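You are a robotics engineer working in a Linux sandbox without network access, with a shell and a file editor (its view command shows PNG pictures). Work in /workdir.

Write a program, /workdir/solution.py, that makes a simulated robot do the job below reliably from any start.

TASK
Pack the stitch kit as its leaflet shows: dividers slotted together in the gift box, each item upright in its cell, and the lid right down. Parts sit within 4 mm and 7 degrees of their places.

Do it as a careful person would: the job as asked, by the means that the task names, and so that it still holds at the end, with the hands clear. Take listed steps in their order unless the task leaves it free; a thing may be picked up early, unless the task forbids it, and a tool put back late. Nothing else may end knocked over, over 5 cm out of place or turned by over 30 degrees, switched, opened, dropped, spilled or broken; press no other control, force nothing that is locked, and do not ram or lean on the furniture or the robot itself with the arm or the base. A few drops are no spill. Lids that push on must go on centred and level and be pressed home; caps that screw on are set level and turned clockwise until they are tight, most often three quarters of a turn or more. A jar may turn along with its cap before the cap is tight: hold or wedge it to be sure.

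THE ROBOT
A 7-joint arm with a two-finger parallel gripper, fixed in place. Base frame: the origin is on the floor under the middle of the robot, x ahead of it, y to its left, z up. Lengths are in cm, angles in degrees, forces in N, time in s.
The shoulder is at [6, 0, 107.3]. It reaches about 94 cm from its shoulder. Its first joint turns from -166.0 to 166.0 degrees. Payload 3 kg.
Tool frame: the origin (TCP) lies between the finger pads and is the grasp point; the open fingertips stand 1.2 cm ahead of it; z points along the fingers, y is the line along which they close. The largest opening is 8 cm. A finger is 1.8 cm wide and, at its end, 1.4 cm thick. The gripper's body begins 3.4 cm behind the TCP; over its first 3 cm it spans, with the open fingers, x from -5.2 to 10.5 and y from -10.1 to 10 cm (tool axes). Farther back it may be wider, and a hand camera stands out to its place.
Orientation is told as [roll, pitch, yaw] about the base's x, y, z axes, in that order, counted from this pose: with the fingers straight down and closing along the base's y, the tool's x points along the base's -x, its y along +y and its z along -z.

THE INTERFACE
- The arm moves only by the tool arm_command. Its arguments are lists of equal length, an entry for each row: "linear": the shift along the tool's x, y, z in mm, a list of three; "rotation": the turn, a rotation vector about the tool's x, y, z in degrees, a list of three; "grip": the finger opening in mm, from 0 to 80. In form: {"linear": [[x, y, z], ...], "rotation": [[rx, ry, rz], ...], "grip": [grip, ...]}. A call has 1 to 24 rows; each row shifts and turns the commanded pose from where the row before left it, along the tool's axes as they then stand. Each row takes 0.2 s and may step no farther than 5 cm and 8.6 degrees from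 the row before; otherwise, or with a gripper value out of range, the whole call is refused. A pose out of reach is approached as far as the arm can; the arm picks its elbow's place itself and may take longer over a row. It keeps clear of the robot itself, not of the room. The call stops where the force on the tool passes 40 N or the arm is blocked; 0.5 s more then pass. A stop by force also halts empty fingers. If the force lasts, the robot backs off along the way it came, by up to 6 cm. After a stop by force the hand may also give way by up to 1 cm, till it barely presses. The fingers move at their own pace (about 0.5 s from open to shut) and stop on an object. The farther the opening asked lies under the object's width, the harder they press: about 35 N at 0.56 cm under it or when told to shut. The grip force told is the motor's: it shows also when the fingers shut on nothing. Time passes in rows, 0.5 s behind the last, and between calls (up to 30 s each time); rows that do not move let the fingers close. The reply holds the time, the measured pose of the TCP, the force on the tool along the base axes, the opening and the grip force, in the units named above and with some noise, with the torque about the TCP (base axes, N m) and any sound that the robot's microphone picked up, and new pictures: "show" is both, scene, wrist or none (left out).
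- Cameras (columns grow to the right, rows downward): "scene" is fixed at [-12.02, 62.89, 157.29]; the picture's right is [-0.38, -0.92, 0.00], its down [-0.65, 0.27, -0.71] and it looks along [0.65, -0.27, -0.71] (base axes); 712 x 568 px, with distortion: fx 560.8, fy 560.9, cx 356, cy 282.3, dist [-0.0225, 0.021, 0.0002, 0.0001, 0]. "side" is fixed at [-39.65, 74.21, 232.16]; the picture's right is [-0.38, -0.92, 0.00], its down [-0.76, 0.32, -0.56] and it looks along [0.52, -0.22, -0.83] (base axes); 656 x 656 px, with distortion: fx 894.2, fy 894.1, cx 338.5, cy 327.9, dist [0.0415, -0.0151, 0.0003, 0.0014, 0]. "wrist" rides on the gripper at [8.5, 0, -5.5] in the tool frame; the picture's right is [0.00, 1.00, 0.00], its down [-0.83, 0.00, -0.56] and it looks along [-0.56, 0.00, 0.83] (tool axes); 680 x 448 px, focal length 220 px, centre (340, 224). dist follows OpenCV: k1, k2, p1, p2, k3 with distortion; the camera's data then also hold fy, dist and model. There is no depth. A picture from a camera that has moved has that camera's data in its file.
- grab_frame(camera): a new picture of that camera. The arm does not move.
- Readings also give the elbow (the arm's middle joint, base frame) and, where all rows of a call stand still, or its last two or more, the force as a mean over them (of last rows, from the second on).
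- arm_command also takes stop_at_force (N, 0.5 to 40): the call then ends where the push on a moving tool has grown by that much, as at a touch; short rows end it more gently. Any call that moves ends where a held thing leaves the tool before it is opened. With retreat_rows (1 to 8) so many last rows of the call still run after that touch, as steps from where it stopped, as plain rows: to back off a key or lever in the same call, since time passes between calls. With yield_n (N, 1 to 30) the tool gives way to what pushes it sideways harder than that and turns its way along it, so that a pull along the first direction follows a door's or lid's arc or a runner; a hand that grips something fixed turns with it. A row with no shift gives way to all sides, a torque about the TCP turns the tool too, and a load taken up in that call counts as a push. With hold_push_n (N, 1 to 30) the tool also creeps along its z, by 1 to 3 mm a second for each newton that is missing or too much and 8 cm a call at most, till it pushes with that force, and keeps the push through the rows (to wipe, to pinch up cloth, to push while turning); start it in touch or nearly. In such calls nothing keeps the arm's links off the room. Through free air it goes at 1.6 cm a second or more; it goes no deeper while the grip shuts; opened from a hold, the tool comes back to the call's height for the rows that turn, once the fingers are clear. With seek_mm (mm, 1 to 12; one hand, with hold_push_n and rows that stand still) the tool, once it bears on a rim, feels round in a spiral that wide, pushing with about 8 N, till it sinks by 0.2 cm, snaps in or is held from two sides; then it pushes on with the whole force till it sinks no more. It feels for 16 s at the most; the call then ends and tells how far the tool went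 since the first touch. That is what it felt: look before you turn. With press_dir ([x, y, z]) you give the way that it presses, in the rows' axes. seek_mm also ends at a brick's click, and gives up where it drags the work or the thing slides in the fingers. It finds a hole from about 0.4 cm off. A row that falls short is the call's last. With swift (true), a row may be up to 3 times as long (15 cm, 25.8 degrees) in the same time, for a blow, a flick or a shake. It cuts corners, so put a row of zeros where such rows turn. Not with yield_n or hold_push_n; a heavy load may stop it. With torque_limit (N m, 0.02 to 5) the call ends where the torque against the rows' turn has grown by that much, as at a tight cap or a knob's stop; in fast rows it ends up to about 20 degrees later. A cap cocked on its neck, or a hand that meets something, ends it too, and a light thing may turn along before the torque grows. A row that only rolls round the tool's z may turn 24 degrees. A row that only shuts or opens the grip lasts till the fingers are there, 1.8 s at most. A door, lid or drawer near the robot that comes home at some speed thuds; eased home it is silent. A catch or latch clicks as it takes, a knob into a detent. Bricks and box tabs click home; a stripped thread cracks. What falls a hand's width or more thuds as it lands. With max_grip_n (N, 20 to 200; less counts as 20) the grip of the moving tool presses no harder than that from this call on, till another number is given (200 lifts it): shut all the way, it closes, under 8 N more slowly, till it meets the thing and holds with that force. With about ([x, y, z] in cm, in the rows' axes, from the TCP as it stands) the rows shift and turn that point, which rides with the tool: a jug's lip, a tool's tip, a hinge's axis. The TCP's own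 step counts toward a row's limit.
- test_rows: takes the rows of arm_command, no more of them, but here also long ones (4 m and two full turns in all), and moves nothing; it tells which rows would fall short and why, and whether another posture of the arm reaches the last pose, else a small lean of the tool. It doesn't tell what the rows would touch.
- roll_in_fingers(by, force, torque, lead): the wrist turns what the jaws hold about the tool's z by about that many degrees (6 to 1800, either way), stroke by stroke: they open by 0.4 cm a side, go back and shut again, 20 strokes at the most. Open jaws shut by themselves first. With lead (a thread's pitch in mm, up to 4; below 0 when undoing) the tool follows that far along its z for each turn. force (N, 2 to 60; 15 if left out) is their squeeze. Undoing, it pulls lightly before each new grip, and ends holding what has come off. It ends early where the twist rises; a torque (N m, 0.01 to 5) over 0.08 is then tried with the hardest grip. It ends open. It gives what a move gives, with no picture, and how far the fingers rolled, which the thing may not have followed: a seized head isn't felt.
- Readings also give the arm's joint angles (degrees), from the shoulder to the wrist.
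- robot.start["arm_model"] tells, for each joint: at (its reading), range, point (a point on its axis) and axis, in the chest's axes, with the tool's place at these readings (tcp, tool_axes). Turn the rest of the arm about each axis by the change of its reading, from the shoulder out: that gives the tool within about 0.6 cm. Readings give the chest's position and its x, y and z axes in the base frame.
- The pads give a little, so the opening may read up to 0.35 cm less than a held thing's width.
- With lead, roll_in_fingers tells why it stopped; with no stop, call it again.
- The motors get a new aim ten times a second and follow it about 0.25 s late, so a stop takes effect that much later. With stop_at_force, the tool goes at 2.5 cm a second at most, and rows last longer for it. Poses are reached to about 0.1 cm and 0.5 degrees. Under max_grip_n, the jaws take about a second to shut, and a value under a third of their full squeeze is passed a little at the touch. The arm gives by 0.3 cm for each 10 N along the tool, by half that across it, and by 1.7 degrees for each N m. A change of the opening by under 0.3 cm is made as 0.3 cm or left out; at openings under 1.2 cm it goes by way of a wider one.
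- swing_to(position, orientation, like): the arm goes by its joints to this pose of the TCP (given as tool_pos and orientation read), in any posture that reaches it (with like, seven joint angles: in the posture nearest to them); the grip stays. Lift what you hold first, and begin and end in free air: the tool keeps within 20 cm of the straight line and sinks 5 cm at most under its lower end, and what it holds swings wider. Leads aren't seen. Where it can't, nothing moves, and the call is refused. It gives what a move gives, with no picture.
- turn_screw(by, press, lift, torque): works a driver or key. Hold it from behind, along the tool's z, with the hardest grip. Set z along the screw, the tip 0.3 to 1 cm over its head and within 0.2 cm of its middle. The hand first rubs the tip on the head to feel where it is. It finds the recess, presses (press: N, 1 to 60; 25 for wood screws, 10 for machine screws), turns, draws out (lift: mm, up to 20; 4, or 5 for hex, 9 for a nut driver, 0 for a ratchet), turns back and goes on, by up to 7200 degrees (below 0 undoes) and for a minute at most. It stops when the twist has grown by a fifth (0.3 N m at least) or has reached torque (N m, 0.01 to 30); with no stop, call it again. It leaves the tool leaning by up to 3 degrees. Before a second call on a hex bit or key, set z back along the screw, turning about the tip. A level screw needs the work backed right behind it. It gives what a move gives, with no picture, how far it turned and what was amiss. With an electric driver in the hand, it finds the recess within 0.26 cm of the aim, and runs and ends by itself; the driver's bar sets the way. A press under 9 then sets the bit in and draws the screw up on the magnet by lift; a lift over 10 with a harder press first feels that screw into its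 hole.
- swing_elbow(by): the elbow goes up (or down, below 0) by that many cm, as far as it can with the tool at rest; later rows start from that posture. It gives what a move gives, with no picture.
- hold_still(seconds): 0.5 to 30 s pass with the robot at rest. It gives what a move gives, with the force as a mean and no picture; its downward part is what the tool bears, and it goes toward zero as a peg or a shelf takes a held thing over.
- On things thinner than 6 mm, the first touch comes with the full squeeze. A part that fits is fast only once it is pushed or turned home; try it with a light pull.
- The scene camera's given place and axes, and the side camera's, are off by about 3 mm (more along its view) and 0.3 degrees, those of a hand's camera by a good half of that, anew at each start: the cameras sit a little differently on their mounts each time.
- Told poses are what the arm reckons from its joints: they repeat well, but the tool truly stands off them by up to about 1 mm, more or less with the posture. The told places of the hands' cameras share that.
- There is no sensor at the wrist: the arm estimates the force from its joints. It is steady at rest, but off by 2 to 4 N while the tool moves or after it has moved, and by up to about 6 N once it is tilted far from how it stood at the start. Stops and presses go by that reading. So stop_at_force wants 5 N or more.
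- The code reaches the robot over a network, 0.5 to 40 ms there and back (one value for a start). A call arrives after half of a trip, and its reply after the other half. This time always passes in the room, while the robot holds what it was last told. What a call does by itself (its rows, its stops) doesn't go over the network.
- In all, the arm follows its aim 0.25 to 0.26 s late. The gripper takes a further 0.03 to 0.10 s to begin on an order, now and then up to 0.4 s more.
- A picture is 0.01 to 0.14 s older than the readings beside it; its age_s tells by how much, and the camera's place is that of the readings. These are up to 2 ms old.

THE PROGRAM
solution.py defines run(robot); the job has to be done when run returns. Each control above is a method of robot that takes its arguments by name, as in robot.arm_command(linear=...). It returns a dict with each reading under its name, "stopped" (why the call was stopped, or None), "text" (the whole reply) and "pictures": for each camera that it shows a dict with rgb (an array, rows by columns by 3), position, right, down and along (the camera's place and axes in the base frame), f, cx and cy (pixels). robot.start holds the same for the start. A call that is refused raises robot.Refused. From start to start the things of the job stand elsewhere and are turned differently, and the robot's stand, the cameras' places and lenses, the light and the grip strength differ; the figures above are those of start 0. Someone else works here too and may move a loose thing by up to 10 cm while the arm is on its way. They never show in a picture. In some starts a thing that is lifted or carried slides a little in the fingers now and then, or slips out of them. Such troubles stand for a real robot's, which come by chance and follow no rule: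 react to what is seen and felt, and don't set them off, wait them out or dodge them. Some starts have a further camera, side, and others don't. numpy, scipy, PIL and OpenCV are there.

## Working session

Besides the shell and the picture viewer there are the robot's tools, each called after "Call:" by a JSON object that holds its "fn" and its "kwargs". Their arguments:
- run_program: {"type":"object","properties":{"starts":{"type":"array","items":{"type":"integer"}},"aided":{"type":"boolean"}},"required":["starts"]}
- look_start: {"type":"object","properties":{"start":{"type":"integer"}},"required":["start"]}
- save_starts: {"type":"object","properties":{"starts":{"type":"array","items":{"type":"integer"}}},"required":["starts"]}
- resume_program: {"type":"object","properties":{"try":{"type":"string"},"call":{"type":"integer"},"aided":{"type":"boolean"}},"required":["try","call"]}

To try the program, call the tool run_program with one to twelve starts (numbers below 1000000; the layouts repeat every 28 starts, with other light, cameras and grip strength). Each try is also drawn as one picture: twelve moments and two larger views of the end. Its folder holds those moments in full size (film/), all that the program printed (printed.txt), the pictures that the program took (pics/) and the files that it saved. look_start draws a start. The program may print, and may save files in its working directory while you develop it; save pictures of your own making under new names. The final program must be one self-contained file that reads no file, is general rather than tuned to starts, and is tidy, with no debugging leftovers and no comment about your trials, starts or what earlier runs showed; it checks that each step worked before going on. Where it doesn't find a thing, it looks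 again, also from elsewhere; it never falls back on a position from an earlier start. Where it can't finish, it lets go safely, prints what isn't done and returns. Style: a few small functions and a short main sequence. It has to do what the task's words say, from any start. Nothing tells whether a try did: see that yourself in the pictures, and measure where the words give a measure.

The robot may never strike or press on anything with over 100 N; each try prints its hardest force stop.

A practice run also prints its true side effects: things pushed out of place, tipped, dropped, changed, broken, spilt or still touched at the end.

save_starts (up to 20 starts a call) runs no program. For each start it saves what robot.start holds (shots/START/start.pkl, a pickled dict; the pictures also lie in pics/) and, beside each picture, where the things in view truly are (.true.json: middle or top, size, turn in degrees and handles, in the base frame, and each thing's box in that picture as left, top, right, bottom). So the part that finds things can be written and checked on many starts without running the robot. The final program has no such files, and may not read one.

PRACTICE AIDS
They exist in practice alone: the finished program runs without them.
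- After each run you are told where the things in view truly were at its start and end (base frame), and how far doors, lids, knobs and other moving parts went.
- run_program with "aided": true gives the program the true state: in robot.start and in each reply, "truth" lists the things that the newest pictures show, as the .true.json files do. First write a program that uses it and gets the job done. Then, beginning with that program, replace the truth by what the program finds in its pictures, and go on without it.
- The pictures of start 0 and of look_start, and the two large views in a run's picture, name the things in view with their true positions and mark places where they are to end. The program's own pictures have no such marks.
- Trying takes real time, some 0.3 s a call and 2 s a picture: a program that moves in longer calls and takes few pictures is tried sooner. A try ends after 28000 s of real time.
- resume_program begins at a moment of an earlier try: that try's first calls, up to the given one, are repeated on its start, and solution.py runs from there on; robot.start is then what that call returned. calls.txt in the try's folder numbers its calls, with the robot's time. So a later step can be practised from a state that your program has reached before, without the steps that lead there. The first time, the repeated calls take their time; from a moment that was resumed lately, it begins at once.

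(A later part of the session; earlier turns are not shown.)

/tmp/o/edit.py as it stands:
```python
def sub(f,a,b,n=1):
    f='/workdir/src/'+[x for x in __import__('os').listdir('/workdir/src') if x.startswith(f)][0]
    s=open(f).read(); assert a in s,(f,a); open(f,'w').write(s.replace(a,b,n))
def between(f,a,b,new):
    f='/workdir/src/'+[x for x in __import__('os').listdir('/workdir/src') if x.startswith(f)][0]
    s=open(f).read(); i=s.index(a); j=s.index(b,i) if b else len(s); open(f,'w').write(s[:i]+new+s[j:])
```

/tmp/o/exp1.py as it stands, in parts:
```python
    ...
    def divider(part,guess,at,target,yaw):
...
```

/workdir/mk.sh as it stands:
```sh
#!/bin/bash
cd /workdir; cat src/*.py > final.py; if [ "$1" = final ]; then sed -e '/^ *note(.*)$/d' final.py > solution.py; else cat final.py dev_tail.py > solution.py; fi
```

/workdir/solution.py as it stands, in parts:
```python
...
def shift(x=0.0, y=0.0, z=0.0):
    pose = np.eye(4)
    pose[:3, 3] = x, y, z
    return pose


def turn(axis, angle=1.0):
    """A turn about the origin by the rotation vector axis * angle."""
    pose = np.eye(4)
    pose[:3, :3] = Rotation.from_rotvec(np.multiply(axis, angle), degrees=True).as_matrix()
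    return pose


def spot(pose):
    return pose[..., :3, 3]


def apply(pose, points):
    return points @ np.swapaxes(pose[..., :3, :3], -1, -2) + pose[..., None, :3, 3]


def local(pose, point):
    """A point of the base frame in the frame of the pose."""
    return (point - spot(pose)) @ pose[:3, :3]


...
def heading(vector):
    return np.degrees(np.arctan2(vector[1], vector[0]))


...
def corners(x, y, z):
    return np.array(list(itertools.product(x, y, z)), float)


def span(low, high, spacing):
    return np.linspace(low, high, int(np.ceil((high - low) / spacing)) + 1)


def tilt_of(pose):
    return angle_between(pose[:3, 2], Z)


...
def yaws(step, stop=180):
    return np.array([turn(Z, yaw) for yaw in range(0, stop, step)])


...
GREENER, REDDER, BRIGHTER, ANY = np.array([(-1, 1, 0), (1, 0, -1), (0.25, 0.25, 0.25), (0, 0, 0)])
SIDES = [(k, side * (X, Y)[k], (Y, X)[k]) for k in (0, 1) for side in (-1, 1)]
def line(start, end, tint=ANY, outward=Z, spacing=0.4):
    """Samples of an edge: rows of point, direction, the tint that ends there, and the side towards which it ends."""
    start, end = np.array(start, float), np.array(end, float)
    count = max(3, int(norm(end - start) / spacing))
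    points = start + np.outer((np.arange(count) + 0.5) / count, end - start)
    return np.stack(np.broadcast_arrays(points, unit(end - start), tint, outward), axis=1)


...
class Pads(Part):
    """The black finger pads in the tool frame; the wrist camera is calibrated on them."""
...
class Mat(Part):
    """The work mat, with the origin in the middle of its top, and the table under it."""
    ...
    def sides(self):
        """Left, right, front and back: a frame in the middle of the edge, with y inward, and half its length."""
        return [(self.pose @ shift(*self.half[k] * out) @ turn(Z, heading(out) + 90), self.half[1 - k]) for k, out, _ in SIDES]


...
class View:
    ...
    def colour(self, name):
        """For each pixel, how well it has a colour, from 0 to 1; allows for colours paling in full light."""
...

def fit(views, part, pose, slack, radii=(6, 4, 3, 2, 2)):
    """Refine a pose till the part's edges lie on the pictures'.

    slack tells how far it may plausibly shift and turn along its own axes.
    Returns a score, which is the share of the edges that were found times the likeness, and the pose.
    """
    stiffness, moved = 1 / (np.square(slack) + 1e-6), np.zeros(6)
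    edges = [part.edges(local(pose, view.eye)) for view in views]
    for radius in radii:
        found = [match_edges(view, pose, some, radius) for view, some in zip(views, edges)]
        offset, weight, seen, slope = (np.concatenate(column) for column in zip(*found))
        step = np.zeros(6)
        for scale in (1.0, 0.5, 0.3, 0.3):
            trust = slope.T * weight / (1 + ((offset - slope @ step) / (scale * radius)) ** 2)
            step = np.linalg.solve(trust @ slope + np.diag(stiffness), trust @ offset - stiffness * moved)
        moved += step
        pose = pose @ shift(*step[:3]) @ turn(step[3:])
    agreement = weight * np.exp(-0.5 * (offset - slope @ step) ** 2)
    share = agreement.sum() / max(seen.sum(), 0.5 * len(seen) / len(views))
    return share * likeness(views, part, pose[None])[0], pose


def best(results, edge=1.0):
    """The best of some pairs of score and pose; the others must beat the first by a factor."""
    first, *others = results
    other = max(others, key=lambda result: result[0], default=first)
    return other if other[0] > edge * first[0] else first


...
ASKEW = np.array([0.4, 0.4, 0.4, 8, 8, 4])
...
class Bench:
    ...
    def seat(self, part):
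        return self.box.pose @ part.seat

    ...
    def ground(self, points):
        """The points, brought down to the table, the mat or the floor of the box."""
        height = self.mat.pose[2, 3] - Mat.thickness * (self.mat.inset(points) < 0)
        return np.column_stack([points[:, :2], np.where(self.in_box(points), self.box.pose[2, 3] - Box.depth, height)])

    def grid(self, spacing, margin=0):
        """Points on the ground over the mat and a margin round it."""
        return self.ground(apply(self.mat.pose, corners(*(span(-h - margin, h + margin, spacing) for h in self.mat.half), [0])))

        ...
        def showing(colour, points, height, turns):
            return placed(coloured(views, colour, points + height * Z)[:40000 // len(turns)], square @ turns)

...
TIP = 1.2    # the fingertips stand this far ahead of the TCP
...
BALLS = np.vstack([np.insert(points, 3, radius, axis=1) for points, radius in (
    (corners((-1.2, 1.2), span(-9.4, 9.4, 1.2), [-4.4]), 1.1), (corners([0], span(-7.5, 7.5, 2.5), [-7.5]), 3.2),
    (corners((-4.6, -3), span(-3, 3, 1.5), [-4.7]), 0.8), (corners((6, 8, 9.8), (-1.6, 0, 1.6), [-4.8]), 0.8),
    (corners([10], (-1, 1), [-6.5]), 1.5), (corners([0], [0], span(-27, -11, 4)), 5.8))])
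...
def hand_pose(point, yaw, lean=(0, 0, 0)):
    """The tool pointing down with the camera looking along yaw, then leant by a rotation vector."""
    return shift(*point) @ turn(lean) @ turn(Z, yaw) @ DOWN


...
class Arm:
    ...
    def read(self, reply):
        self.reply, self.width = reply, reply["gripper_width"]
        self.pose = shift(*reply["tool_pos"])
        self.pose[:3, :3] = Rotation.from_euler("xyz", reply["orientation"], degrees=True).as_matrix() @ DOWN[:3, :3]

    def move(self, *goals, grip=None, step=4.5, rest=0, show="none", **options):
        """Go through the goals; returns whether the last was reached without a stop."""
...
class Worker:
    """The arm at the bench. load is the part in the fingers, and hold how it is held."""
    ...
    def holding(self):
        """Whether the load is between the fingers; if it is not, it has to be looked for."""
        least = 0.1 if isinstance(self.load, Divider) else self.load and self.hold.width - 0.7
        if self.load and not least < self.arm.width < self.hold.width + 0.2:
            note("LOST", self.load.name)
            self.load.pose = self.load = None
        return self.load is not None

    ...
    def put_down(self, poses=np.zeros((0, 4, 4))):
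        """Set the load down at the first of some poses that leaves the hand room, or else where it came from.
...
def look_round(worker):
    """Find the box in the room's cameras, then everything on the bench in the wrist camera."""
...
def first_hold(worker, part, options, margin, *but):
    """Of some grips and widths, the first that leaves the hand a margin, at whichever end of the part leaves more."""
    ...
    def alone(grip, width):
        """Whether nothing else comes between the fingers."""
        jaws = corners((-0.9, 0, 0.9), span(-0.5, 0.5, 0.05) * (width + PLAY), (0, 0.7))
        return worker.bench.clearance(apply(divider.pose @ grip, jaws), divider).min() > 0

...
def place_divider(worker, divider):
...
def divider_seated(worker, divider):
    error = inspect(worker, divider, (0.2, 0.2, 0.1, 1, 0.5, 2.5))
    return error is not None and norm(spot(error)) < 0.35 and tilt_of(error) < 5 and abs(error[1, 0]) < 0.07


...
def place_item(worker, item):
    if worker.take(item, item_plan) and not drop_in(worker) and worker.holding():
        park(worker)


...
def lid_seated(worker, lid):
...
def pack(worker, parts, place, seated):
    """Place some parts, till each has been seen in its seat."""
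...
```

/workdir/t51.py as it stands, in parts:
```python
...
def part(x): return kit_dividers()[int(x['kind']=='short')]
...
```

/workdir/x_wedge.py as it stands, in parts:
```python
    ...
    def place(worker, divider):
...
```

```bash
cd /workdir && cat src/60_moves.py
```

```text
# ---------------------------------------------------------------- looking, carrying and taking hold

SURVEY = [(-36, -3, 20), (-30, -13, 10), (-15, -3, 20), (2, -3, 20), (13, -11, 10), (25, -3, 20)]    # over the mat: x, y, lean
PLAY = 0.8    # how much wider than a thing the fingers open
IN_FINGERS = np.array([0.3, 0.02, 0.3, 0.1, 4, 0.1])


class Hold(NamedTuple):
    """A way to take a part: the hand's pose in the part's frame, and the part's width there."""
    grip: np.ndarray
    width: float


def grip_at(point, slant=0):
    """The hand in a part's frame: at a point, closing along y, its camera raised by a slant about y."""
    return shift(*point) @ turn(Y, slant) @ DOWN


def gauge_item(view, item, pose):
    """An item has slid in the fingers only if that fits the picture clearly better."""
    slid = refit([view], item, climb([view], item, pose[None], IN_FINGERS)[0], IN_FINGERS)
    return best([(fit([view], item, pose, IN_FINGERS / 6)[0], pose), slid], 1.4)[1]


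def gauge_divider(view, divider, pose, held_at):
    """A divider may sit off along its length; held off its middle, its longer arm may have sagged about the pads."""
    if abs(held_at[0]) > 1:
        ridge, axis = Ridge(divider), -np.sign(held_at[0]) * Y
        starts = [pose @ shift(*held_at) @ turn(axis, angle) @ shift(*-held_at - 0.1 * Z) for angle in (0, 4, 8)]
        level = max(fit([view], ridge, start, (0.3, 0.05, 0.15, 0, 0.3, 0.5))[0] for start in (pose, starts[0]))
        score, sagged = best(fit([view], ridge, start, (0.2, 0.05, 0.3, 0, 4, 0.5)) for start in starts)
        sunk = local(sagged, spot(pose @ shift(*held_at)))[2] - held_at[2]
        if score > max(0.7, 1.06 * level) and -0.1 < sunk < 0.25 and rotation_vector(inv(pose) @ sagged) @ axis > 2.5:
            return sagged
    return best([(FOUND, pose), fit([view], divider, pose, (0.3, 0.05, 0.05, 0, 0.5, 0.5), (9, 6, 4, 3, 2, 2))])[1]


def gauge_lid(view, lid, pose):
    """The lid may have tipped any way in the fingers."""
    starts = pose @ np.array([turn(axis, angle) for axis in (X, Y) for angle in (0, -4, 4)])
    starts[3] = climb([view], lid, pose[None], ASKEW)[0]
    fits = [fit([view], lid, start, ASKEW / 2, (*wide, 6, 4, 3, 2, 2)) for start in starts for wide in ((), (24, 16, 12, 9))]
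    return best([(FOUND, pose), *fits])[1]


class Worker:
    """The arm at the bench. load is the part in the fingers, and hold how it is held."""

    def __init__(self, robot):
        self.arm, self.bench = Arm(robot), Bench()
        self.load = self.hold = self.taken_from = None
        self.blocked = []

    def room(self, hands, opening, *but, reach=EASY_REACH):
        """For each hand pose, its least distance from the things; far below zero if it is out of reach or blocked."""
        room, usable = np.full(len(hands), -99.0), in_reach(hands, reach)
        for blocked in self.blocked[-3:]:
            usable &= (norm(spot(hands - blocked), axis=1) > 0.4) | (np.abs(hands[:, :3, 1] @ blocked[:3, 1]) < 0.95)
        points, radii = hand_points(min(opening, 8))
        points = np.concatenate([apply(hands[usable], points), wrist_of(hands[usable])[:, None]], axis=1)
        room[usable] = (self.bench.clearance(points, self.load, *but) - [*radii, WRIST_RADIUS]).min(1)
        return room

    def first_free(self, hands, opening, margin, *but):
        """The index of the first of some hand poses that leaves a margin, or None."""
        for first in range(0, len(hands), 40):
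            free = self.room(hands[first:first + 40], opening, *but) > margin
            if free.any():
                return first + free.argmax()
        return None

    def headroom(self, hand):
        """How high a hand pose keeps the hand and its load above the box."""
        points, radii = hand_points(self.arm.grip)
        lowest = min(apply(hand, points)[:, 2] - radii)
        for hull in self.load.hulls() if self.load else ():
            lowest = min(lowest, *apply(hand @ inv(self.hold.grip), hull)[:, 2])
        return lowest - self.bench.box.pose[2, 3]

    def raised(self, hand):
        """The hand at carrying height, which is greater with a long load, as that may tip in the fingers."""
        margin = 5 if isinstance(self.load, (Divider, Lid)) else 1.5
        return shift(z=max(0, margin - self.headroom(hand))) @ hand

    def route(self, goal):
        """Poses that lead to a goal: clear of the leaflet, and with an item round the box rather than over it."""
        def cost(route):
            hands = np.array([hand for a, b in zip(route, route[1:]) for hand in path_between(a, b, 2)])
            room = self.room(hands[::2], self.arm.grip)
            over_box = self.bench.in_box(spot(hands), 2).sum() * isinstance(self.load, Item)
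            return len(hands) + 6 * over_box - 100 * room[room > -99].min(initial=1) + 5 * (room == -99).sum()

        start, end, box = self.raised(self.arm.aim), self.raised(goal), self.bench.box.pose
        dip = 1.2 - min(self.headroom(hand) for hand in path_between(start, end, 50))
        start, end = shift(z=max(dip, 0)) @ np.array([start, end])
        first, last = local(box, spot(start))[0], local(box, spot(end))[0]
        ways = [[], [(first, -18)], [(last, -18)], [(first, -18), (last, -18)]]
        if isinstance(self.load, Item):
            ways += [[*corner, (last, y)] for x in (-14, 14) for y in (-9, 9) for corner in ([], [(x, y)], [(x, -y), (x, y)])]
        routes = [[start, *(shift(*(box @ (x, y, 0, 1) - end[:, 3])[:2]) @ end for x, y in way), end] for way in ways]
        return min(routes, key=cost) + [goal]

    def look(self, hand):
        view = self.arm.look(*self.route(hand), grip=None if self.load else 8)
        return view.without([self.carried()] if self.holding() else [])

    def look_down(self, point, height, lean=0):
        """A picture of a point from above, or from as near there as the hand can get."""
        ahead, inward = heading(self.bench.box.pose[:3, 1]), unit((SHOULDER - point) * (1, 1, 0))
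        turns = np.array([turn(Z, ahead + yaw) @ turn(Y, lean - less) @ DOWN @ shift(*-spot(CAMERA_MOUNT))
                          for less in (0, 15, 30) for yaw in (0, 45, -45, 90, -80, 135, 170)])
        hands = placed(point + height * Z + np.outer((2, 5, 8, 13, 20), inward), turns)
        right, down, along = apply(inv(hands @ CAMERA_MOUNT), point[None])[:, 0].T
        hands = hands[np.argsort(np.hypot(right, down + 0.2 * along) > 0.6 * along, kind="stable")]
        index = self.first_free(hands, 8, 1)
        if index is None:
            raise Unfinished("the camera cannot be brought over the bench")
        return self.look(hands[index])

    def survey_views(self, aside=(0, 0)):
        """Pictures of the whole bench."""
        bench = self.bench
        frame = bench.box.pose if bench.mat.pose is None else bench.mat.pose @ shift(z=Box.height)
        return [self.look_down(spot(frame @ shift(x, y) @ shift(*aside)), 23, lean) for x, y, lean in SURVEY]

    def look_for(self, part):
        """Survey the bench, from other places each time, till a part is found; take in what else has moved."""
        bench = self.bench
        if len(bench.packed) == 1:    # alone, the long divider is easily knocked over
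            bench.packed.clear()
        for aside in ((4, -3), (-5, -6), (0, 4)):
            views = self.survey_views(aside)
            seen = bench.follow(views, bench.box)
            bench.survey(views, [other for other in bench.parts if other not in (*bench.packed, self.load)])
            if part.pose is not None and (seen or part is not bench.box):
                return
        raise Unfinished(f"the {part.name} cannot be found")

    def measure(self, part, plan):
        """Look at a part from where it will be taken, till it is where it was thought to be.

        Returns the plan's hold, or None if the plan has none for the part as it lies.
        """
        for _ in range(6):
            if part.pose is None:
                self.look_for(part)
            before, hold = part.pose, plan(self, part)
            views = [self.look(backed(part.pose @ hold.grip, 6))] if hold else []
            score, pose = self.bench.confirm(views, part) if views else (0, before)
            if score < 0.9 * SURE or norm(spot(pose - before)) > 0.3:
                views.append(self.look_down(spot(before), 14))
            if not (self.bench.follow(views, part) or len(views) > 1 and self.bench.follow(views[1:], part)):
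                part.pose = None
            elif norm(spot(part.pose - before)) < 0.8:
                return plan(self, part)
        raise Unfinished(f"the {part.name} cannot be seen well")

    def take(self, part, plan):
        """Take a part in the way that a plan gives and lift it, or else draw it clear; returns whether it is held."""
        arm, hold = self.arm, self.measure(part, plan)
        if hold is None:
            self.draw_clear(part, plan)
            return False
        hand, opening = part.pose @ hold.grip, hold.width + PLAY
        near = norm(spot(backed(hand, 6) - arm.aim)) < 1.5 and norm(rotation_vector(inv(hand) @ arm.aim)) < 12
        arm.move(*([] if near else self.route(backed(hand, 6))), backed(hand, 4.5), grip=opening, rest=2)
        short = arm.touch(hand, 10)
        note("take", part.name, short, pv(hold.grip @ DOWN), pv(hand))
        if short < 0.35:
            return self.lift(part, hold)
        self.blocked.append(hand)
        self.withdraw(opening)
        return False

    def pressing_hand(self, part, point, way):
        """The room and the pose of the hand whose shut fingertips best slide a part by a point of its top."""
        slants = np.repeat((0, -15, 15, 28, 38, 48), 8)
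        hands = np.array([shift(*point) @ turn(Z, heading(self.bench.box.pose[:3, 1]) + yaw)
                          @ grip_at((0, 0, 0), slant) @ shift(0.9 * np.sign(slant), 0, -TIP)
                          for slant, yaw in zip(slants, itertools.cycle((0, 90, 180, 270, 30, -30, 150, 210)))])
        rooms = np.minimum(*(self.room(shift(*offset) @ hands, 0, part, reach=FULL_REACH) for offset in (0 * way, way)))
        index = np.argmax(np.minimum(rooms, 0.4) - np.abs(slants) / 15)
        return rooms[index], hands[index]

    def slide(self, hand, way):
        """Press the shut fingertips down from a hand pose, and go some way with what is under them."""
        arm, press = self.arm, dict(hold_push_n=7, press_dir=(-hand[2, :3]).tolist())
        arm.move(*self.route(shift(z=3) @ hand), grip=0, rest=2)
        if arm.touch(shift(z=-0.3) @ hand, 6) < 0.6:
            arm.move(rest=3, **press)
            arm.trim(shift(*way) @ arm.pose, 0.15, **press)
            note("slid", way, arm.reply["ft_force"], arm.reply["tool_pos"], pv(hand @ DOWN))
        arm.trim(shift(z=4) @ arm.pose)

    def draw_clear(self, part, plan):
        """Draw a part that lies too far off, or too close to something, to where a plan has a hold for it."""
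        pose, body, mat = part.pose, part.body() + 0.2 * Z, self.bench.mat
        own = [part, mat] if mat.inset(spot(pose)) > 0 else [part]
        for length, yaw in itertools.product((2, 3.5, 5, 7), (90, -90, 0, 180, 45, -45, 135, -135)):
            way, part.pose = length * turn(Z, heading(pose[:3, 0]) + yaw)[:3, 0], pose
            room, hand = self.pressing_hand(part, part.crest(way), way)
            part.pose = shift(*way) @ pose
            if room > 0 and self.bench.clearance(body + np.linspace(0.3 * way, way, 6)[:, None], *own).min() > 0:
                if plan(self, part):
                    self.slide(hand, way)
                    return
        part.pose = None

    def lift(self, part, hold):
        """Shut the fingers on a part and lift it; returns whether they hold it."""
        arm, pose = self.arm, part.pose
        arm.set_grip(0)
        miss = inv(pose @ hold.grip) @ arm.pose
        miss = shift(miss[0, 3], 0, miss[2, 3]) @ turn(Y, rotation_vector(miss)[1])
        self.load, self.hold, self.taken_from, self.blocked = part, Hold(hold.grip @ miss, hold.width), pose, []
        note("closed", self.arm.width)
        if not self.holding():
            part.pose = pose
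            self.withdraw(hold.width + PLAY)
            return False
        arm.move(shift(z=3.5) @ arm.aim, step=1.2)
        return self.holding()

    def withdraw(self, opening):
        """Open the fingers and draw them off."""
        self.arm.set_grip(opening)
        self.arm.move(backed(self.arm.aim, 3), step=1)

    def holding(self):
        """Whether the load is between the fingers; if it is not, it has to be looked for."""
        least = 0.1 if isinstance(self.load, Divider) else self.load and self.hold.width - 0.7
        if self.load and not least < self.arm.width < self.hold.width + 0.2:
            note("LOST", self.load.name)
            self.load.pose = self.load = None
        return self.load is not None

    def carried(self):
        self.load.pose = self.arm.pose @ inv(self.hold.grip)
        return self.load

    def gauge(self, view):
        """Measure how the load sits in the fingers."""
        part, pose = self.load, self.carried().pose
        if isinstance(part, Item):
            pose = gauge_item(view, part, pose)
        elif isinstance(part, Divider):
            pose = gauge_divider(view, part, pose, spot(self.hold.grip))
        else:
            pose = gauge_lid(view, part, pose)
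        note("held", part.name, pv(inv(part.pose) @ pose), "SLID" if norm(rotation_vector(inv(part.pose) @ pose)) > 2 else "")
        self.hold = Hold(inv(pose) @ self.arm.pose, self.hold.width)

    def look_with_load(self, *goals):
        """A picture at the last of some hand poses, without the load; None if the load has slipped out."""
        view = self.arm.look(*goals)
        if not self.holding():
            return None
        self.gauge(view)
        return view.without([self.carried()])

    def box_unmoved(self, view, slack):
        """Measure the box in a picture; returns whether it is where it was thought to be."""
        box, before = self.bench.box, self.bench.box.pose
        seen = view is not None and self.bench.follow([view], box)
        return seen and norm(apply(box.pose - before, corners(*np.outer((10, 3, 0), (-1, 1)))), axis=1).max() < slack

    def bring(self, place):
        """Carry the load to the hand pose by the box that place gives; returns whether it is still held."""
        for attempt in range(6):
            if attempt in (2, 4):
                self.look_for(self.bench.box)
            if self.box_unmoved(self.look_with_load(*self.route(place())), 0.7) or not self.load:
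                return self.load is not None
        raise Unfinished("the box cannot be seen well")

    def let_go(self, extra):
        """Open the fingers by a little and draw them off; the part is taken to be where it was held."""
        self.carried()
        self.load = None
        self.withdraw(self.arm.width + extra)

    def put_down(self, poses=np.zeros((0, 4, 4))):
        """Set the load down at the first of some poses that leaves the hand room, or else where it came from.

        Returns whether it got to one of the poses.
        """
        index = self.first_free(poses @ self.hold.grip, self.hold.width + 1.5, 0.3, self.bench.mat)
        pose = self.taken_from if index is None else poses[index]
        if self.look_with_load(*self.route(shift(z=3) @ pose @ self.hold.grip)) is None:
            return False
        short = self.arm.touch(pose @ self.hold.grip, 6, (1.3, -0.2))
        note("put down", self.load.name, short, index, pv(pose))
        self.let_go(1.2)
        return index is not None
```

```bash
cd /workdir && cat src/70_job.py
```

```text
# ---------------------------------------------------------------- the steps of the job

SLANTS = (0, -8, 8, -16, 16)
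END_FOR_END = yaws(180, 360)
PUSHING = hand_pose((0, -0.9, TIP - Mat.thickness), 90)    # the fingertips on the table, with their sides at the mat's edge


def look_round(worker):
    """Find the box in the room's cameras, then everything on the bench in the wrist camera."""
    arm, bench = worker.arm, worker.bench
    room_views = ([View(arm.robot.grab_frame(camera="scene")["pictures"]["scene"])] for _ in range(2))
    own_views = ([arm.look(turn(Z, yaw) @ hand_pose((50, 0, 118), 0))] for yaw in (45, 0, -45, 90))
    if not any(bench.spot_box(views, 80 * Z, 100, [0]) for views in itertools.chain(room_views, own_views)):
        raise Unfinished("the box cannot be found")
    for x in (0, -12, 12):
        arm.move(bench.box.pose @ hand_pose((x, -8, 17), 90, (-20, 0, 0)))
        if arm.calibrate():
            break
    views = worker.survey_views()
    if not bench.spot_box(views, spot(bench.box.pose), 12.5, (-3, 0, 3)):
        raise Unfinished("the box cannot be found")
    beside_box = apply(bench.box.pose, corners((-22, -19, -16, 16), span(-12, 10, 2), [-Box.height]))
    arm.gains = grey_gains(np.concatenate([view.colours_at(beside_box) for view in views]))
    for view in views:
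        view.balance(arm.gains)
    bench.spot_furniture(views)
    note("box", pv(bench.box.pose), "mat", pv(inv(bench.box.pose) @ bench.mat.pose), bench.mat.half, "leaflet", pv(inv(bench.box.pose) @ bench.leaflet.pose), arm.gains)
    bench.survey(views, bench.dividers)
    bench.stands = [Stand(divider) for divider in bench.dividers if divider.pose is not None]
    bench.survey(views, bench.parts)


def inspect(worker, part, slack):
    """Look down at a part's seat and measure the part there; returns its pose in the seat's frame, or None."""
    bench, views = worker.bench, []
    for y in (3 * isinstance(part, Divider), -6):
        views.append(worker.look_down(spot(bench.box.pose @ shift(*spot(part.seat) + y * Y)), 14))
        bench.follow(views, bench.box)
        score, pose = refit(bench.apart(views, part), part, bench.seat(part), slack)
        if score > SURE:
            break
    else:
        score, pose = best([(score, pose), bench.find(views, part)], 1.15)
    note("inspect", part.name, score, pv(inv(bench.seat(part)) @ pose))
    if score < FOUND:
        part.pose = None
        return None
    bench.update(part, pose)
    return inv(bench.seat(part)) @ part.pose


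def seats_within_reach(worker, part, hold):
    """The seat of a divider or the lid, either way round, if the hand can bring it there."""
    seats = worker.bench.seat(part) @ END_FOR_END
    rooms = worker.room(seats @ hold.grip, hold.width + 1, part)
    return seats[(rooms > 0) & in_reach(seats @ turn(Z, 22 * isinstance(part, Divider)) @ hold.grip)]


def hand_at_seat(worker, offset):
    """The hand pose that holds the divider or lid at an offset from its seat, the way round that needs less turning."""
    seats = seats_within_reach(worker, worker.load, worker.hold)
    if not len(seats):
        raise Unfinished("the box is out of reach")
    yaw = yaw_and_lean(worker.arm.aim)[0]
    return min(seats @ offset @ worker.hold.grip, key=lambda hand: abs(yaw_and_lean(hand)[0] - yaw))


def first_hold(worker, part, options, margin, *but):
    """Of some grips and widths, the first that leaves the hand a margin, at whichever end of the part leaves more."""
    for grip, width in options:
        grips = END_FOR_END @ grip
        rooms = worker.room(part.pose @ grips, width + PLAY, *but)
        if rooms.max() > margin and len(seats_within_reach(worker, part, Hold(grip, width))):
            return Hold(grips[rooms.argmax()], width)
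    return None


def divider_plan(worker, divider):
    """The long divider is held in the middle, a short one beside its slot; failing that, it is pinched as it lies."""
    def alone(grip, width):
        """Whether nothing else comes between the fingers."""
        jaws = corners((-0.9, 0, 0.9), span(-0.5, 0.5, 0.05) * (width + PLAY), (0, 0.7))
        return worker.bench.clearance(apply(divider.pose @ grip, jaws), divider).min() > 0

    offsets = (0, 2.6, -2.6) if divider.half_length > 6 else (2.6, -2.6)
    options = [(grip_at((offset, 0, 1.3), slant), divider.thickness) for slant in SLANTS for offset in offsets]
    if tilt_of(divider.pose) < 45 and (hold := first_hold(worker, divider, [o for o in options if alone(*o)], 0.1, divider)):
        return hold
    level = levelling(divider.pose)
    _, width, height = np.ptp(apply(inv(level), divider.hulls()[0]), axis=0) + (0, 0.1, 0)
    tips = -height / 2 if height < 2 else height / 2 - 1.6
    grips = np.array([level @ end @ grip_at((offset, 0, tips + TIP + abs(slant) / 70), slant)
                      for slant in (0, -12, 12, -24, 24) for offset in (0, 1, -1, 2, -2, 3, -3, 4, -4)
                      for end in END_FOR_END])
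    grips = grips[[alone(grip, width) for grip in grips]]
    index = worker.first_free(shift(z=0.3) @ divider.pose @ grips, width + PLAY, 0.1, divider)
    note("pinch", index, width)
    return None if index is None else Hold(grips[index], width)


def set_aside(worker):
    """Put the held divider down by the mat's edge; returns the frame of that edge, or None.

    Held by its edges, it comes to slope down from the mat, top inward. Held by its faces, it is stood on the mat,
    or left to topple if it is upside down.
    """
    bench, divider = worker.bench, worker.load
    rest = inv(levelling(worker.taken_from))
    rest = END_FOR_END[int(rest[1, 2] < 0)] @ rest
    if worker.arm.width > 1:
        rest = shift(0, -0.6, -apply(rest, divider.hulls()[0])[:, 2].min()) @ rest
    else:
        rest = shift(0, 1.5, 1.5) @ turn(X, -15 * (rest[2, 2] < 0)) @ rest
    edges = np.array([side @ shift(x) for side, half in bench.mat.sides()[::2]
                      for x in sorted(span(divider.half_length - half, half - divider.half_length, 2), key=abs)])
    body = corners(span(-divider.half_length, divider.half_length, 1), span(-4, 2, 2), [1])
    edges = edges[bench.clearance(apply(edges, body), divider, bench.mat).min(1) > 1.3]
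    edges = edges[worker.room(edges @ PUSHING, 6, bench.mat) > 0.3]
    if worker.put_down(edges @ rest):
        return edges[norm(spot(edges - divider.pose), axis=1).argmin()]
    return None


def stand_up(worker, divider, edge):
    """If a divider slopes down from the mat's edge, push its foot in till it stands against that edge."""
    arm, bench = worker.arm, worker.bench
    divider.pose = edge @ shift(0, -0.6, -0.1) @ turn(X, -66)
    if not bench.follow([worker.look_down(spot(divider.pose), 14)], divider):
        return
    slope = inv(edge) @ divider.pose
    note("slope", pv(slope), tilt_of(slope))
    if slope[1, 2] < 0.5 or slope[2, 2] < 0.25:
        return
    edge = edge @ shift(slope[0, 3])
    start = edge @ shift(y=slope[1, 3] - 1.7) @ PUSHING
    arm.move(*worker.route(shift(z=1.5) @ start), grip=6, rest=2)
    raised = shift(z=arm.touch(start, 6, [-0.2], 0.1) + 0.15)
    arm.trim(raised @ start)
    arm.move(raised @ edge @ shift(y=-0.1) @ PUSHING, step=0.2, stop_at_force=7)
    note("pushed", raised[2, 3], pv(inv(edge) @ arm.pose), arm.reply["ft_force"])
    arm.move(raised @ start, shift(z=4) @ start, step=0.5)
    divider.pose = edge @ shift(0, -0.15, 1.5 - Mat.thickness)


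def slot_in(worker):
    """Lower the held divider askew between the walls, square it, and push it down; returns whether it got there."""
    def hand(height, yaw=0):
        return hand_at_seat(worker, shift(z=height) @ turn(Z, yaw))

    def long_stands(view):
        """Measure the long divider under a short one; if it has fallen over, it has to be packed again."""
        if crossing and bench.follow([view], long) and tilt_of(long.pose) > 20:
            bench.packed.remove(long)
        return not crossing or long in bench.packed

    arm, bench, divider, long = worker.arm, worker.bench, worker.load, worker.bench.dividers[0]
    crossing = divider is not long
    entered, stages = (3.8, (3.2, 2.5, 1.8, 1.1, -0.2)) if crossing else (2.6, (1.3, 0.5, -0.2))
    if not worker.bring(lambda: worker.raised(hand(0, 22))) or arm.touch(hand(entered, 22), 8, (1.6, 0)) > 0.25:
        return False
    view = worker.look_with_load(hand(entered), hand(entered - 0.25))
    if not (worker.box_unmoved(view, 1) and long_stands(view)):
        return False
    aside = crossing * np.clip(local(long.pose, spot(bench.seat(divider)))[1], -0.25, 0.25)
    goal = shift(*-aside * long.pose[:3, 1]) @ hand(0)
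    left = arm.touch(goal, 8, stages)
    if 0.25 < left < 3:
        left = arm.touch(goal, 18, [-0.2])
    note("slot", left, aside, pv(inv(goal) @ arm.pose))
    if len(bench.packed) == 1 and not ((view := worker.look_with_load()) and long_stands(view)):
        return False
    return left < 0.4


def back_out(worker):
    """Draw the held divider up out of the box; returns whether it came free. If the box comes too, it is set back."""
    arm, bench, low = worker.arm, worker.bench, worker.arm.aim
    if bench.in_box(spot(low)) and worker.headroom(low) < -1:
        view = worker.look_with_load(shift(z=2) @ low)
        note("back out", view and bench.confirm([view], bench.box)[0])
        if view and bench.confirm([view], bench.box)[0] < FOUND:
            arm.touch(low, 28, (0, -1.5))
            worker.let_go(1.0)
    arm.move(shift(z=4) @ low, step=1)
    return worker.holding()


def place_divider(worker, divider):
    arm, bench = worker.arm, worker.bench
    if not worker.take(divider, divider_plan):
        return
    if worker.hold.width == divider.thickness and (bench.packed or divider is bench.dividers[0]) and slot_in(worker):
        worker.let_go(1.0)
    elif worker.holding() and back_out(worker):
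        by_edges, edge = arm.width > 1, set_aside(worker)
        if by_edges and edge is not None:
            stand_up(worker, divider, edge)


def divider_seated(worker, divider):
    error = inspect(worker, divider, (0.2, 0.2, 0.1, 1, 0.5, 2.5))
    return error is not None and norm(spot(error)) < 0.35 and tilt_of(error) < 5 and abs(error[1, 0]) < 0.07


def release_pose(worker, item, grip):
    """The lowest hand pose over an item's seat at which the fingers can open.

    None unless the item is held by just its top, as the fingers cannot follow it into its cell.
    """
    if apply(grip, FINGER)[:, 2].min() < item.half_height - 1.25 or grip[2, 2] > -0.95:
        return None
    turns = np.array([turn(Z, yaw - heading(grip[:3, 1])) for yaw in (180, 90, 270, 0)])
    hands = worker.bench.seat(item) @ placed(np.outer(span(0.1, 3, 0.1), Z), turns) @ grip
    index = worker.first_free(hands, item.thickness + 0.8, 0.25, item)
    return None if index is None else hands[index]


def standing_tilt(item, grip):
    """How nearly upright an item that is held so can be set down before the hand meets the ground or lies too flat."""
    points, radii = hand_points(item.thickness + 1.5)
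    away = turn(Z, heading(grip[:3, 2]) + 180)
    for tilt in (0, 6, 12, 18, 24):
        pose = item.resting(-tilt) @ inv(away)
        if min(apply(pose @ grip, points)[:, 2] - radii) > 0.35 and (pose @ grip)[2, 2] < -0.44:
            return tilt, pose
    return None, None


def item_grips(worker, item):
    """Pairs of cost and grip: by the top, or else so that the item can be stood on the mat, or at least moved."""
    tilt, small = tilt_of(item.pose), item.radius < 1
    for slant in SLANTS[:1 if small else None] if tilt < 4 else ():
        grip = grip_at((0, 0, item.half_height + TIP - (0.95 if small else 0.7)), slant)
        if release_pose(worker, item, grip) is not None:
            yield abs(slant) / 4, grip
    for slant, rise, back in itertools.product(range(-132, 133, 6), (0, 0.5, 1), (0, 0.5, 1)):
        grip = grip_at((0, 0, rise * (item.half_height - 0.4)), slant) @ shift(z=-back)
        if abs(abs(slant) - tilt) < 60:
            left = standing_tilt(item, grip)[0]
            yield 10 + (60 + abs(abs(slant) - 90) if left is None else left + abs(slant) / 6) + 3 * (rise + back), grip


def item_plan(worker, item):
    """The grip of least cost that leaves room for the fingers, turned about the item's axis as suits best."""
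    spins = yaws(180 if tilt_of(item.pose) > 45 else 15, 360)
    options = sorted(item_grips(worker, item), key=lambda option: option[0])
    least, spin, hold = np.inf, np.eye(4), None
    for reach, (cost, grip) in itertools.product((EASY_REACH, FULL_REACH), options):
        cost += 100 * (reach - EASY_REACH)
        if cost < least:
            hands = item.pose @ spins @ grip
            rooms = worker.room(hands, item.thickness + PLAY, item, reach=reach)
            index = np.argmax(np.minimum(rooms, 0.6) - 0.05 * hands[:, :2, 0] @ unit(spot(item.pose) - SHOULDER)[:2])
            cost += 40 * max(0.25 - rooms[index], 0)
            if rooms[index] > 0 and cost < least:
                least, spin, hold = cost, spins[index], Hold(grip, item.thickness)
    note("plan", item.name, least)
    item.pose = item.pose @ spin
    return hold


def park(worker):
    """Stand the held item on a free spot of the mat; if the grip does not allow that, lay it there."""
    bench, item = worker.bench, worker.load
    tilt, pose = standing_tilt(item, worker.hold.grip)
    if tilt is None:
        pose = item.resting(item.lying) @ turn(Z, 180 - heading(worker.hold.grip[:3, 2] * (-1, -1, 1)))
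    points = bench.grid(2, -6)
    free = np.minimum(bench.clearance(points + 1.5 * Z, item, bench.mat), 8) * ~bench.in_box(points)
    points = points[np.argsort(np.abs(norm(points - SHOULDER, axis=1) - 66) / 10 - free)[:20:2]]
    hand_yaw = yaw_and_lean(pose @ worker.hold.grip)[0]
    ahead = heading(SHOULDER - points[0]) if tilt is None else heading(points[0] - SHOULDER) - hand_yaw
    turns = np.array([turn(Z, ahead + yaw) for yaw in (0, 30, -30, 60, -60, 90, -90, 130, 170)])
    if worker.put_down(placed(points, turns @ pose)):
        rest = item.resting(item.lying if tilt is None else 0)
        bench.update(item, shift(*bench.ground(spot(item.pose)[None])[0]) @ turn(Z, heading(item.pose[:3, 2])) @ rest)


def drop_in(worker):
    """Lower the held item into its cell as far as the fingers go, and let it down; returns whether it did."""
    arm, item = worker.arm, worker.load

    def hand():
        pose = release_pose(worker, item, worker.hold.grip)
        return worker.raised(arm.aim) if pose is None else pose

    if release_pose(worker, item, worker.hold.grip) is None or not worker.bring(lambda: worker.raised(hand())):
        return False
    arm.trim(worker.raised(hand()))
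    short = arm.touch(hand())
    note("drop", item.name, short, pv(inv(worker.bench.seat(item)) @ worker.carried().pose))
    if short < 0.4 and release_pose(worker, item, worker.hold.grip) is not None:
        worker.let_go(0.5)
        return True
    arm.move(worker.raised(arm.aim), step=1)
    return False


def place_item(worker, item):
    if worker.take(item, item_plan) and not drop_in(worker) and worker.holding():
        park(worker)


def item_seated(worker, item):
    """Whether an item is seen to stand in its cell; one that is off its seat is slid there, by ever longer strokes."""
    for stroke in (1, 1.4, 1.7, 2, 0):
        error = inspect(worker, item, UPRIGHT)
        if error is None or norm(spot(error)) > 1.8 or tilt_of(error) > 7:
            return False
        if norm(spot(error)) < 0.27:
            return True
        if stroke:
            way = stroke * spot(worker.bench.seat(item) - item.pose) * (1, 1, 0)
            worker.slide(worker.pressing_hand(item, item.crest(way) - 0.5 * way, way)[1], way)
    print(f"The {item.name} stands in its cell, but {10 * norm(spot(error)):.1f} mm off its place.")
    return True


def lid_plan(worker, lid):
    """Take the lid by its knot; if it lies too far off for that, lean the hand and take in the near wall too."""
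    by_knot = [(grip_at((0, 0, 1.4 + slant / 70), slant), lid.thickness) for slant in (0, 8, 16)]
    by_wall = [(shift(x, -2.66, 1.15) @ turn(X, 15) @ end @ grip_at((0, 0, 0), slant), 7.55)
               for slant in range(0, 33, 8) for x in (0, 0.6, -0.6) for end in END_FOR_END]
    hold = first_hold(worker, lid, by_knot + by_wall, 0.03)
    note("lid plan", hold and pv(hold.grip @ DOWN))
    return hold


def press_on(worker, aside):
    """Hook one long wall of the held lid over the rim, level the lid and press it; returns whether it went down."""
    def hand(y, z, roll=0):
        return hand_at_seat(worker, shift(aside, y, z) @ turn(X, roll))

    arm = worker.arm
    arm.move(hand(-0.3, 3.5), hand(-0.5, 3, 5), rest=2)
    if arm.touch(hand(-0.5, 1.5, 5), 10, (1, 0)) > 0.25:
        return False
    arm.move(hand(0.05, 1.5, 5), hand(0.15, 1), step=0.2, stop_at_force=10)
    left = arm.touch(hand(0.15, 0), 10, [-0.5])
    note("lid", left, pv(inv(hand(0.15, 0)) @ arm.pose))
    return left < 0.6 and arm.touch(hand(0.15, 0), 22, [-1.5]) < 0.6


def place_lid(worker, lid):
    """Past the held lid the box shows only at a slant, so it is measured from above beforehand."""
    arm, bench, box = worker.arm, worker.bench, worker.bench.box
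    bench.follow([worker.look_down(spot(box.pose), 14)], box)
    from_above = box.pose
    if not worker.take(lid, lid_plan):
        return
    for aside in (0, 0.2, -0.2):
        if not worker.bring(lambda: shift(*-15 * box.pose[:3, 1]) @ hand_at_seat(worker, shift(z=3.5))):
            return
        if aside == 0 and norm(spot(box.pose - from_above)) < 0.6:
            bench.update(box, from_above)
        if press_on(worker, aside):
            worker.let_go(1.2)
            return
        arm.move(shift(z=2.5) @ arm.aim, step=1)
    worker.put_down()


def lid_seated(worker, lid):
    bench = worker.bench
    view = worker.look_down(spot(bench.box.pose @ shift(y=-8)), 16)
    score, lid.pose = best(fit([view], lid, start, ASKEW / 2, (12, 9, 6, 4, 3, 2, 2)) for start in (lid.pose, bench.seat(lid)))
    error = inv(bench.seat(lid)) @ lid.pose
    note("lid on", score, pv(error))
    return score > FOUND and norm(spot(error)) < 1 and error[2, 3] < 0.3 and tilt_of(error) < 1.5


def next_part(bench, parts):
    """The topmost that lies loose in the box; else the first in the order, and of like ones the nearest."""
    loose = [part for part in parts if part.pose is not None and bench.in_box(spot(part.pose), 1)]
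    if loose:
        return max(loose, key=lambda part: part.pose[2, 3])
    return min((part for part in parts if part.name == parts[0].name),
               key=lambda part: 0 if part.pose is None else norm(spot(part.pose - bench.box.pose)))


def pack(worker, parts, place, seated):
    """Place some parts, till each has been seen in its seat."""
    bench, tries = worker.bench, []
    while left := [part for part in parts if part not in bench.packed]:
        part = next_part(bench, left)
        tries.append(part)
        if tries.count(part) > 14:
            raise Unfinished(f"the {part.name} does not go in")
        if part.pose is None:
            worker.look_for(part)
        elif norm(spot(part.pose - bench.seat(part))[:2]) < 1.8 and seated(worker, part):
            bench.packed.append(part)
        elif part.pose is not None:
            place(worker, part)


def run(robot):
    worker = Worker(robot)
    bench = worker.bench
    try:
        look_round(worker)
        pack(worker, bench.dividers, place_divider, divider_seated)
        pack(worker, bench.items, place_item, item_seated)
        pack(worker, [bench.lid], place_lid, lid_seated)
        print("The kit is packed.")
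    except Unfinished as trouble:
        if worker.holding():
            worker.put_down()
        print(f"Not finished, as {trouble}. Not packed:", ", ".join(part.name for part in bench.parts if part not in bench.packed))
    worker.arm.move(shift(z=8) @ worker.arm.aim, grip=8)
```

```bash
cd /workdir && cp -r src old/src_036 && sed -i '/note("ADRIFT"/d' src/50_arm.py && ./mk.sh final && grep -n "note\|pv(" solution.py; awk 'length>120 {print FILENAME":"FNR": "length": "$0}' solution.py; python3 -m pyflakes solution.py 2>&1 | head; cat edit.py
```

```text
solution.py:197: 127:         return [(self.pose @ shift(*self.half[k] * out) @ turn(Z, heading(out) + 90), self.half[1 - k]) for k, out, _ in SIDES]
solution.py:293: 121:         edges = [line((-self.half, y, 1.5), (self.half, y, 1.5), REDDER, Z + np.sign(y) * Y, 0.2) for y in (-0.15, 0.15)]
solution.py:482: 125:             self.maps[name] = np.clip(1 - 10 * np.max(misses, axis=0), self.colour("lit brown") if name == "brown" else 0, 1)
solution.py:615: 121:     nudges = [shift(*way * axis) for axis, free in zip(np.eye(3), slack) if free > 0.3 for way in (-0.8, -0.3, 0.3, 0.8)]
solution.py:674: 123:             before = min((side for side, _ in self.mat.sides()), key=lambda side: local(side, spot(pose))[1]) @ turn(X, 90)
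solution.py:693: 128:         return self.ground(apply(self.mat.pose, corners(*(span(-h - margin, h + margin, spacing) for h in self.mat.half), [0])))
solution.py:733: 129:             turns = np.vstack([yaws(15) @ turn(Y, pitch) @ turn(X, roll) for pitch in (-22, 0, 22) for roll in (-45, 0, 45, 90)])
solution.py:734: 121:             yield showing("brown", np.vstack([self.grid(1.2, 4) + height * Z for height in range(6)]), 0.5, turns), ASKEW
solution.py:834: 123:     return np.vstack([finger, finger * (1, -1, 1), BALLS[:, :3]]), np.concatenate([np.zeros(2 * len(finger)), BALLS[:, 3]])
solution.py:945: 122:         score, seen_at = fit([view], Pads(self.width), np.eye(4), (0.3, 0.3, 0.3, 0.1, 0.1, 0.15), (12, 9, 6, 4, 3, 2, 2))
solution.py:952: 127: SURVEY = [(-36, -3, 20), (-30, -13, 10), (-15, -3, 20), (2, -3, 20), (13, -11, 10), (25, -3, 20)]    # over the mat: x, y, lean
solution.py:991: 125:     fits = [fit([view], lid, start, ASKEW / 2, (*wide, 6, 4, 3, 2, 2)) for start in starts for wide in ((), (24, 16, 12, 9))]
solution.py:1048: 126:             ways += [[*corner, (last, y)] for x in (-14, 14) for y in (-9, 9) for corner in ([], [(x, y)], [(x, -y), (x, y)])]
solution.py:1244: 124: PUSHING = hand_pose((0, -0.9, TIP - Mat.thickness), 90)    # the fingertips on the table, with their sides at the mat's edge
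solution.py:1324: 125:     if tilt_of(divider.pose) < 45 and (hold := first_hold(worker, divider, [o for o in options if alone(*o)], 0.1, divider)):
solution.py:1594: 127:     score, lid.pose = best(fit([view], lid, start, ASKEW / 2, (12, 9, 6, 4, 3, 2, 2)) for start in (lid.pose, bench.seat(lid)))
solution.py:1636: 131:         print(f"Not finished, as {trouble}. Not packed:", ", ".join(part.name for part in bench.parts if part not in bench.packed))
python3.13: No module named pyflakes
def sub(f,a,b,n=1):
    f='/workdir/src/'+[x for x in __import__('os').listdir('/workdir/src') if x.startswith(f)][0]
    s=open(f).read(); assert a in s,(f,a); open(f,'w').write(s.replace(a,b,n))
def between(f,a,b,new):
    f='/workdir/src/'+[x for x in __import__('os').listdir('/workdir/src') if x.startswith(f)][0]
    s=open(f).read(); i=s.index(a); j=s.index(b,i) if b else len(s); open(f,'w').write(s[:i]+new+s[j:])
```

```bash
cd /workdir && cat > e1.py <<'EOF'
from edit import *
sub('20', '''        return [(self.pose @ shift(*self.half[k] * out) @ turn(Z, heading(out) + 90), self.half[1 - k]) for k, out, _ in SIDES]''',
'''        return [(self.pose @ shift(*self.half[k] * out) @ turn(Z, heading(out) + 90), self.half[1 - k])
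                for k, out, _ in SIDES]''')
sub('20', '''        edges = [line((-self.half, y, 1.5), (self.half, y, 1.5), REDDER, Z + np.sign(y) * Y, 0.2) for y in (-0.15, 0.15)]''',
'''        edges = [line((-self.half, y, 1.5), (self.half, y, 1.5), REDDER, Z + np.sign(y) * Y, 0.2)
                 for y in (-0.15, 0.15)]''')
sub('30', '''            self.maps[name] = np.clip(1 - 10 * np.max(misses, axis=0), self.colour("lit brown") if name == "brown" else 0, 1)''',
'''            least = self.colour("lit brown") if name == "brown" else 0
            self.maps[name] = np.clip(1 - 10 * np.max(misses, axis=0), least, 1)''')
sub('30', '''    nudges = [shift(*way * axis) for axis, free in zip(np.eye(3), slack) if free > 0.3 for way in (-0.8, -0.3, 0.3, 0.8)]''',
'''    nudges = [shift(*way * axis) for axis, free in zip(np.eye(3), slack) if free > 0.3
              for way in (-0.8, -0.3, 0.3, 0.8)]''')
sub('40', '''            before = min((side for side, _ in self.mat.sides()), key=lambda side: local(side, spot(pose))[1]) @ turn(X, 90)''',
'''            nearest_side = min((side for side, _ in self.mat.sides()), key=lambda side: local(side, spot(pose))[1])
            before = nearest_side @ turn(X, 90)''')
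sub('40', '''        return self.ground(apply(self.mat.pose, corners(*(span(-h - margin, h + margin, spacing) for h in self.mat.half), [0])))''',
'''        along, across = (span(-half, half, spacing) for half in self.mat.half + margin)
        return self.ground(apply(self.mat.pose, corners(along, across, [0])))''')
sub('40', '''            turns = np.vstack([yaws(15) @ turn(Y, pitch) @ turn(X, roll) for pitch in (-22, 0, 22) for roll in (-45, 0, 45, 90)])
            yield showing("brown", np.vstack([self.grid(1.2, 4) + height * Z for height in range(6)]), 0.5, turns), ASKEW''',
'''            turns = np.vstack([yaws(15) @ turn(Y, pitch) @ turn(X, roll)
                               for pitch in (-22, 0, 22) for roll in (-45, 0, 45, 90)])
            layers = np.vstack([self.grid(1.2, 4) + height * Z for height in range(6)])
            yield showing("brown", layers, 0.5, turns), ASKEW''')
sub('50', '''    return np.vstack([finger, finger * (1, -1, 1), BALLS[:, :3]]), np.concatenate([np.zeros(2 * len(finger)), BALLS[:, 3]])''',
'''    middles = np.vstack([finger, finger * (1, -1, 1), BALLS[:, :3]])
    return middles, np.concatenate([np.zeros(2 * len(finger)), BALLS[:, 3]])''')
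sub('50', '''        score, seen_at = fit([view], Pads(self.width), np.eye(4), (0.3, 0.3, 0.3, 0.1, 0.1, 0.15), (12, 9, 6, 4, 3, 2, 2))''',
'''        score, seen_at = fit([view], Pads(self.width), np.eye(4), (0.3, 0.3, 0.3, 0.1, 0.1, 0.15), (12, 9))''')
sub('60', '''SURVEY = [(-36, -3, 20), (-30, -13, 10), (-15, -3, 20), (2, -3, 20), (13, -11, 10), (25, -3, 20)]    # over the mat: x, y, lean''',
'''# where the camera goes over the mat: x, y and its lean
SURVEY = [(-36, -3, 20), (-30, -13, 10), (-15, -3, 20), (2, -3, 20), (13, -11, 10), (25, -3, 20)]''')
sub('60', '''    fits = [fit([view], lid, start, ASKEW / 2, (*wide, 6, 4, 3, 2, 2)) for start in starts for wide in ((), (24, 16, 12, 9))]''',
'''    fits = [fit([view], lid, start, ASKEW / 2, wide) for start in starts for wide in ((), (24, 16, 12, 9))]''')
sub('60', '''(0.3, 0.05, 0.05, 0, 0.5, 0.5), (9, 6, 4, 3, 2, 2))])[1]''', '''(0.3, 0.05, 0.05, 0, 0.5, 0.5), [9])])[1]''')
sub('70', '''    score, lid.pose = best(fit([view], lid, start, ASKEW / 2, (12, 9, 6, 4, 3, 2, 2)) for start in (lid.pose, bench.seat(lid)))''',
'''    score, lid.pose = best(fit([view], lid, start, ASKEW / 2, (12, 9)) for start in (lid.pose, bench.seat(lid)))''')
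sub('30', '''def fit(views, part, pose, slack, radii=(6, 4, 3, 2, 2)):''', '''def fit(views, part, pose, slack, wide=()):''')
sub('30', '''    slack tells how far it may plausibly shift and turn along its own axes.
''', '''    slack tells how far it may plausibly shift and turn along its own axes; wide adds first rounds in which
    the edges are sought so many pixels off.
''')
sub('30', '''    for radius in radii:''', '''    for radius in (*wide, 6, 4, 3, 2, 2):''')
sub('60', '''            ways += [[*corner, (last, y)] for x in (-14, 14) for y in (-9, 9) for corner in ([], [(x, y)], [(x, -y), (x, y)])]''',
'''            ways += [[*corner, (last, y)] for x in (-14, 14) for y in (-9, 9)
                     for corner in ([], [(x, y)], [(x, -y), (x, y)])]''')
sub('70', '''PUSHING = hand_pose((0, -0.9, TIP - Mat.thickness), 90)    # the fingertips on the table, with their sides at the mat's edge''',
'''PUSHING = hand_pose((0, -0.9, TIP - Mat.thickness), 90)    # the fingertips on the table, right by the mat's edge''')
sub('70', '''    if tilt_of(divider.pose) < 45 and (hold := first_hold(worker, divider, [o for o in options if alone(*o)], 0.1, divider)):
''', '''    options = [option for option in options if tilt_of(divider.pose) < 45 and alone(*option)]
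    if hold := first_hold(worker, divider, options, 0.1, divider):
''')
between('70', 'def run(robot):', None, '''def give_up(worker, trouble):
    """Set down what is held, and tell what is not done."""
    if worker.holding():
        worker.put_down()
    left = [part.name for part in worker.bench.parts if part not in worker.bench.packed]
    print(f"Not finished: {trouble}. Not packed: {', '.join(left)}.")


def run(robot):
    worker = Worker(robot)
    bench = worker.bench
    try:
        look_round(worker)
        pack(worker, bench.dividers, place_divider, divider_seated)
        pack(worker, bench.items, place_item, item_seated)
        pack(worker, [bench.lid], place_lid, lid_seated)
        print("The kit is packed.")
    except (Unfinished, robot.Refused) as trouble:
        give_up(worker, trouble)
    worker.arm.move(shift(z=8) @ worker.arm.aim, grip=8)
''')
# docstrings for the steps
sub('70', '''def place_divider(worker, divider):
''', '''def place_divider(worker, divider):
    """Take a divider and slot it in; one that is held badly or does not go in is set aside for a new grip."""
''')
sub('70', '''def divider_seated(worker, divider):
''', '''def divider_seated(worker, divider):
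    """Whether a divider is seen to stand right down and square in its place."""
''')
sub('70', '''def place_item(worker, item):
''', '''def place_item(worker, item):
    """Take an item to its cell; one that is not held upright by its top is parked for a new grip."""
''')
sub('70', '''def lid_seated(worker, lid):
''', '''def lid_seated(worker, lid):
    """Whether the lid is seen to lie level and right down on the box."""
''')
sub('70', '''    """Past the held lid the box shows only at a slant, so it is measured from above beforehand."""''',
 '''    """Take the lid and press it on. Past it the box shows only at a slant, so that is measured from above first."""''')
EOF
python3 e1.py && ./mk.sh final && grep -n "note\|pv(" solution.py; grep -n "fit(" solution.py | grep "4, 3" ; awk 'length>120 {print FILENAME":"FNR": "length": "$0}' solution.py; python3 -c "
import ast,sys
s=open('solution.py').read(); t=ast.parse(s)
import collections
names=collections.Counter(n.id for n in ast.walk(t) if isinstance(n,ast.Name) and isinstance(n.ctx,ast.Load))
attrs=collections.Counter(n.attr for n in ast.walk(t) if isinstance(n,ast.Attribute) and isinstance(n.ctx,ast.Load))
for n in ast.walk(t):
    if isinstance(n,(ast.FunctionDef,ast.ClassDef)) and not names[n.name] and not attrs[n.name]: print('unused',n.name)
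    if isinstance(n,ast.FunctionDef):
        st={m.id for m in ast.walk(n) if isinstance(m,ast.Name) and isinstance(m.ctx,ast.Store)}
        ld={m.id for m in ast.walk(n) if isinstance(m,ast.Name) and isinstance(m.ctx,ast.Load)}
        if st-ld-{'_'}: print('unused local',n.name,st-ld)
for n in t.body:
    if isinstance(n,ast.Assign):
        for m in ast.walk(n):
            if isinstance(m,ast.Name) and isinstance(m.ctx,ast.Store) and not names[m.id]: print('unused const',m.id)
"; python3 -c "import solution"; wc -l solution.py
```

```text
unused __init__
unused __init__
unused __init__
unused __init__
unused __init__
unused __init__
unused __init__
unused __init__
unused __init__
unused local put_down {'short'}
1660 solution.py
```

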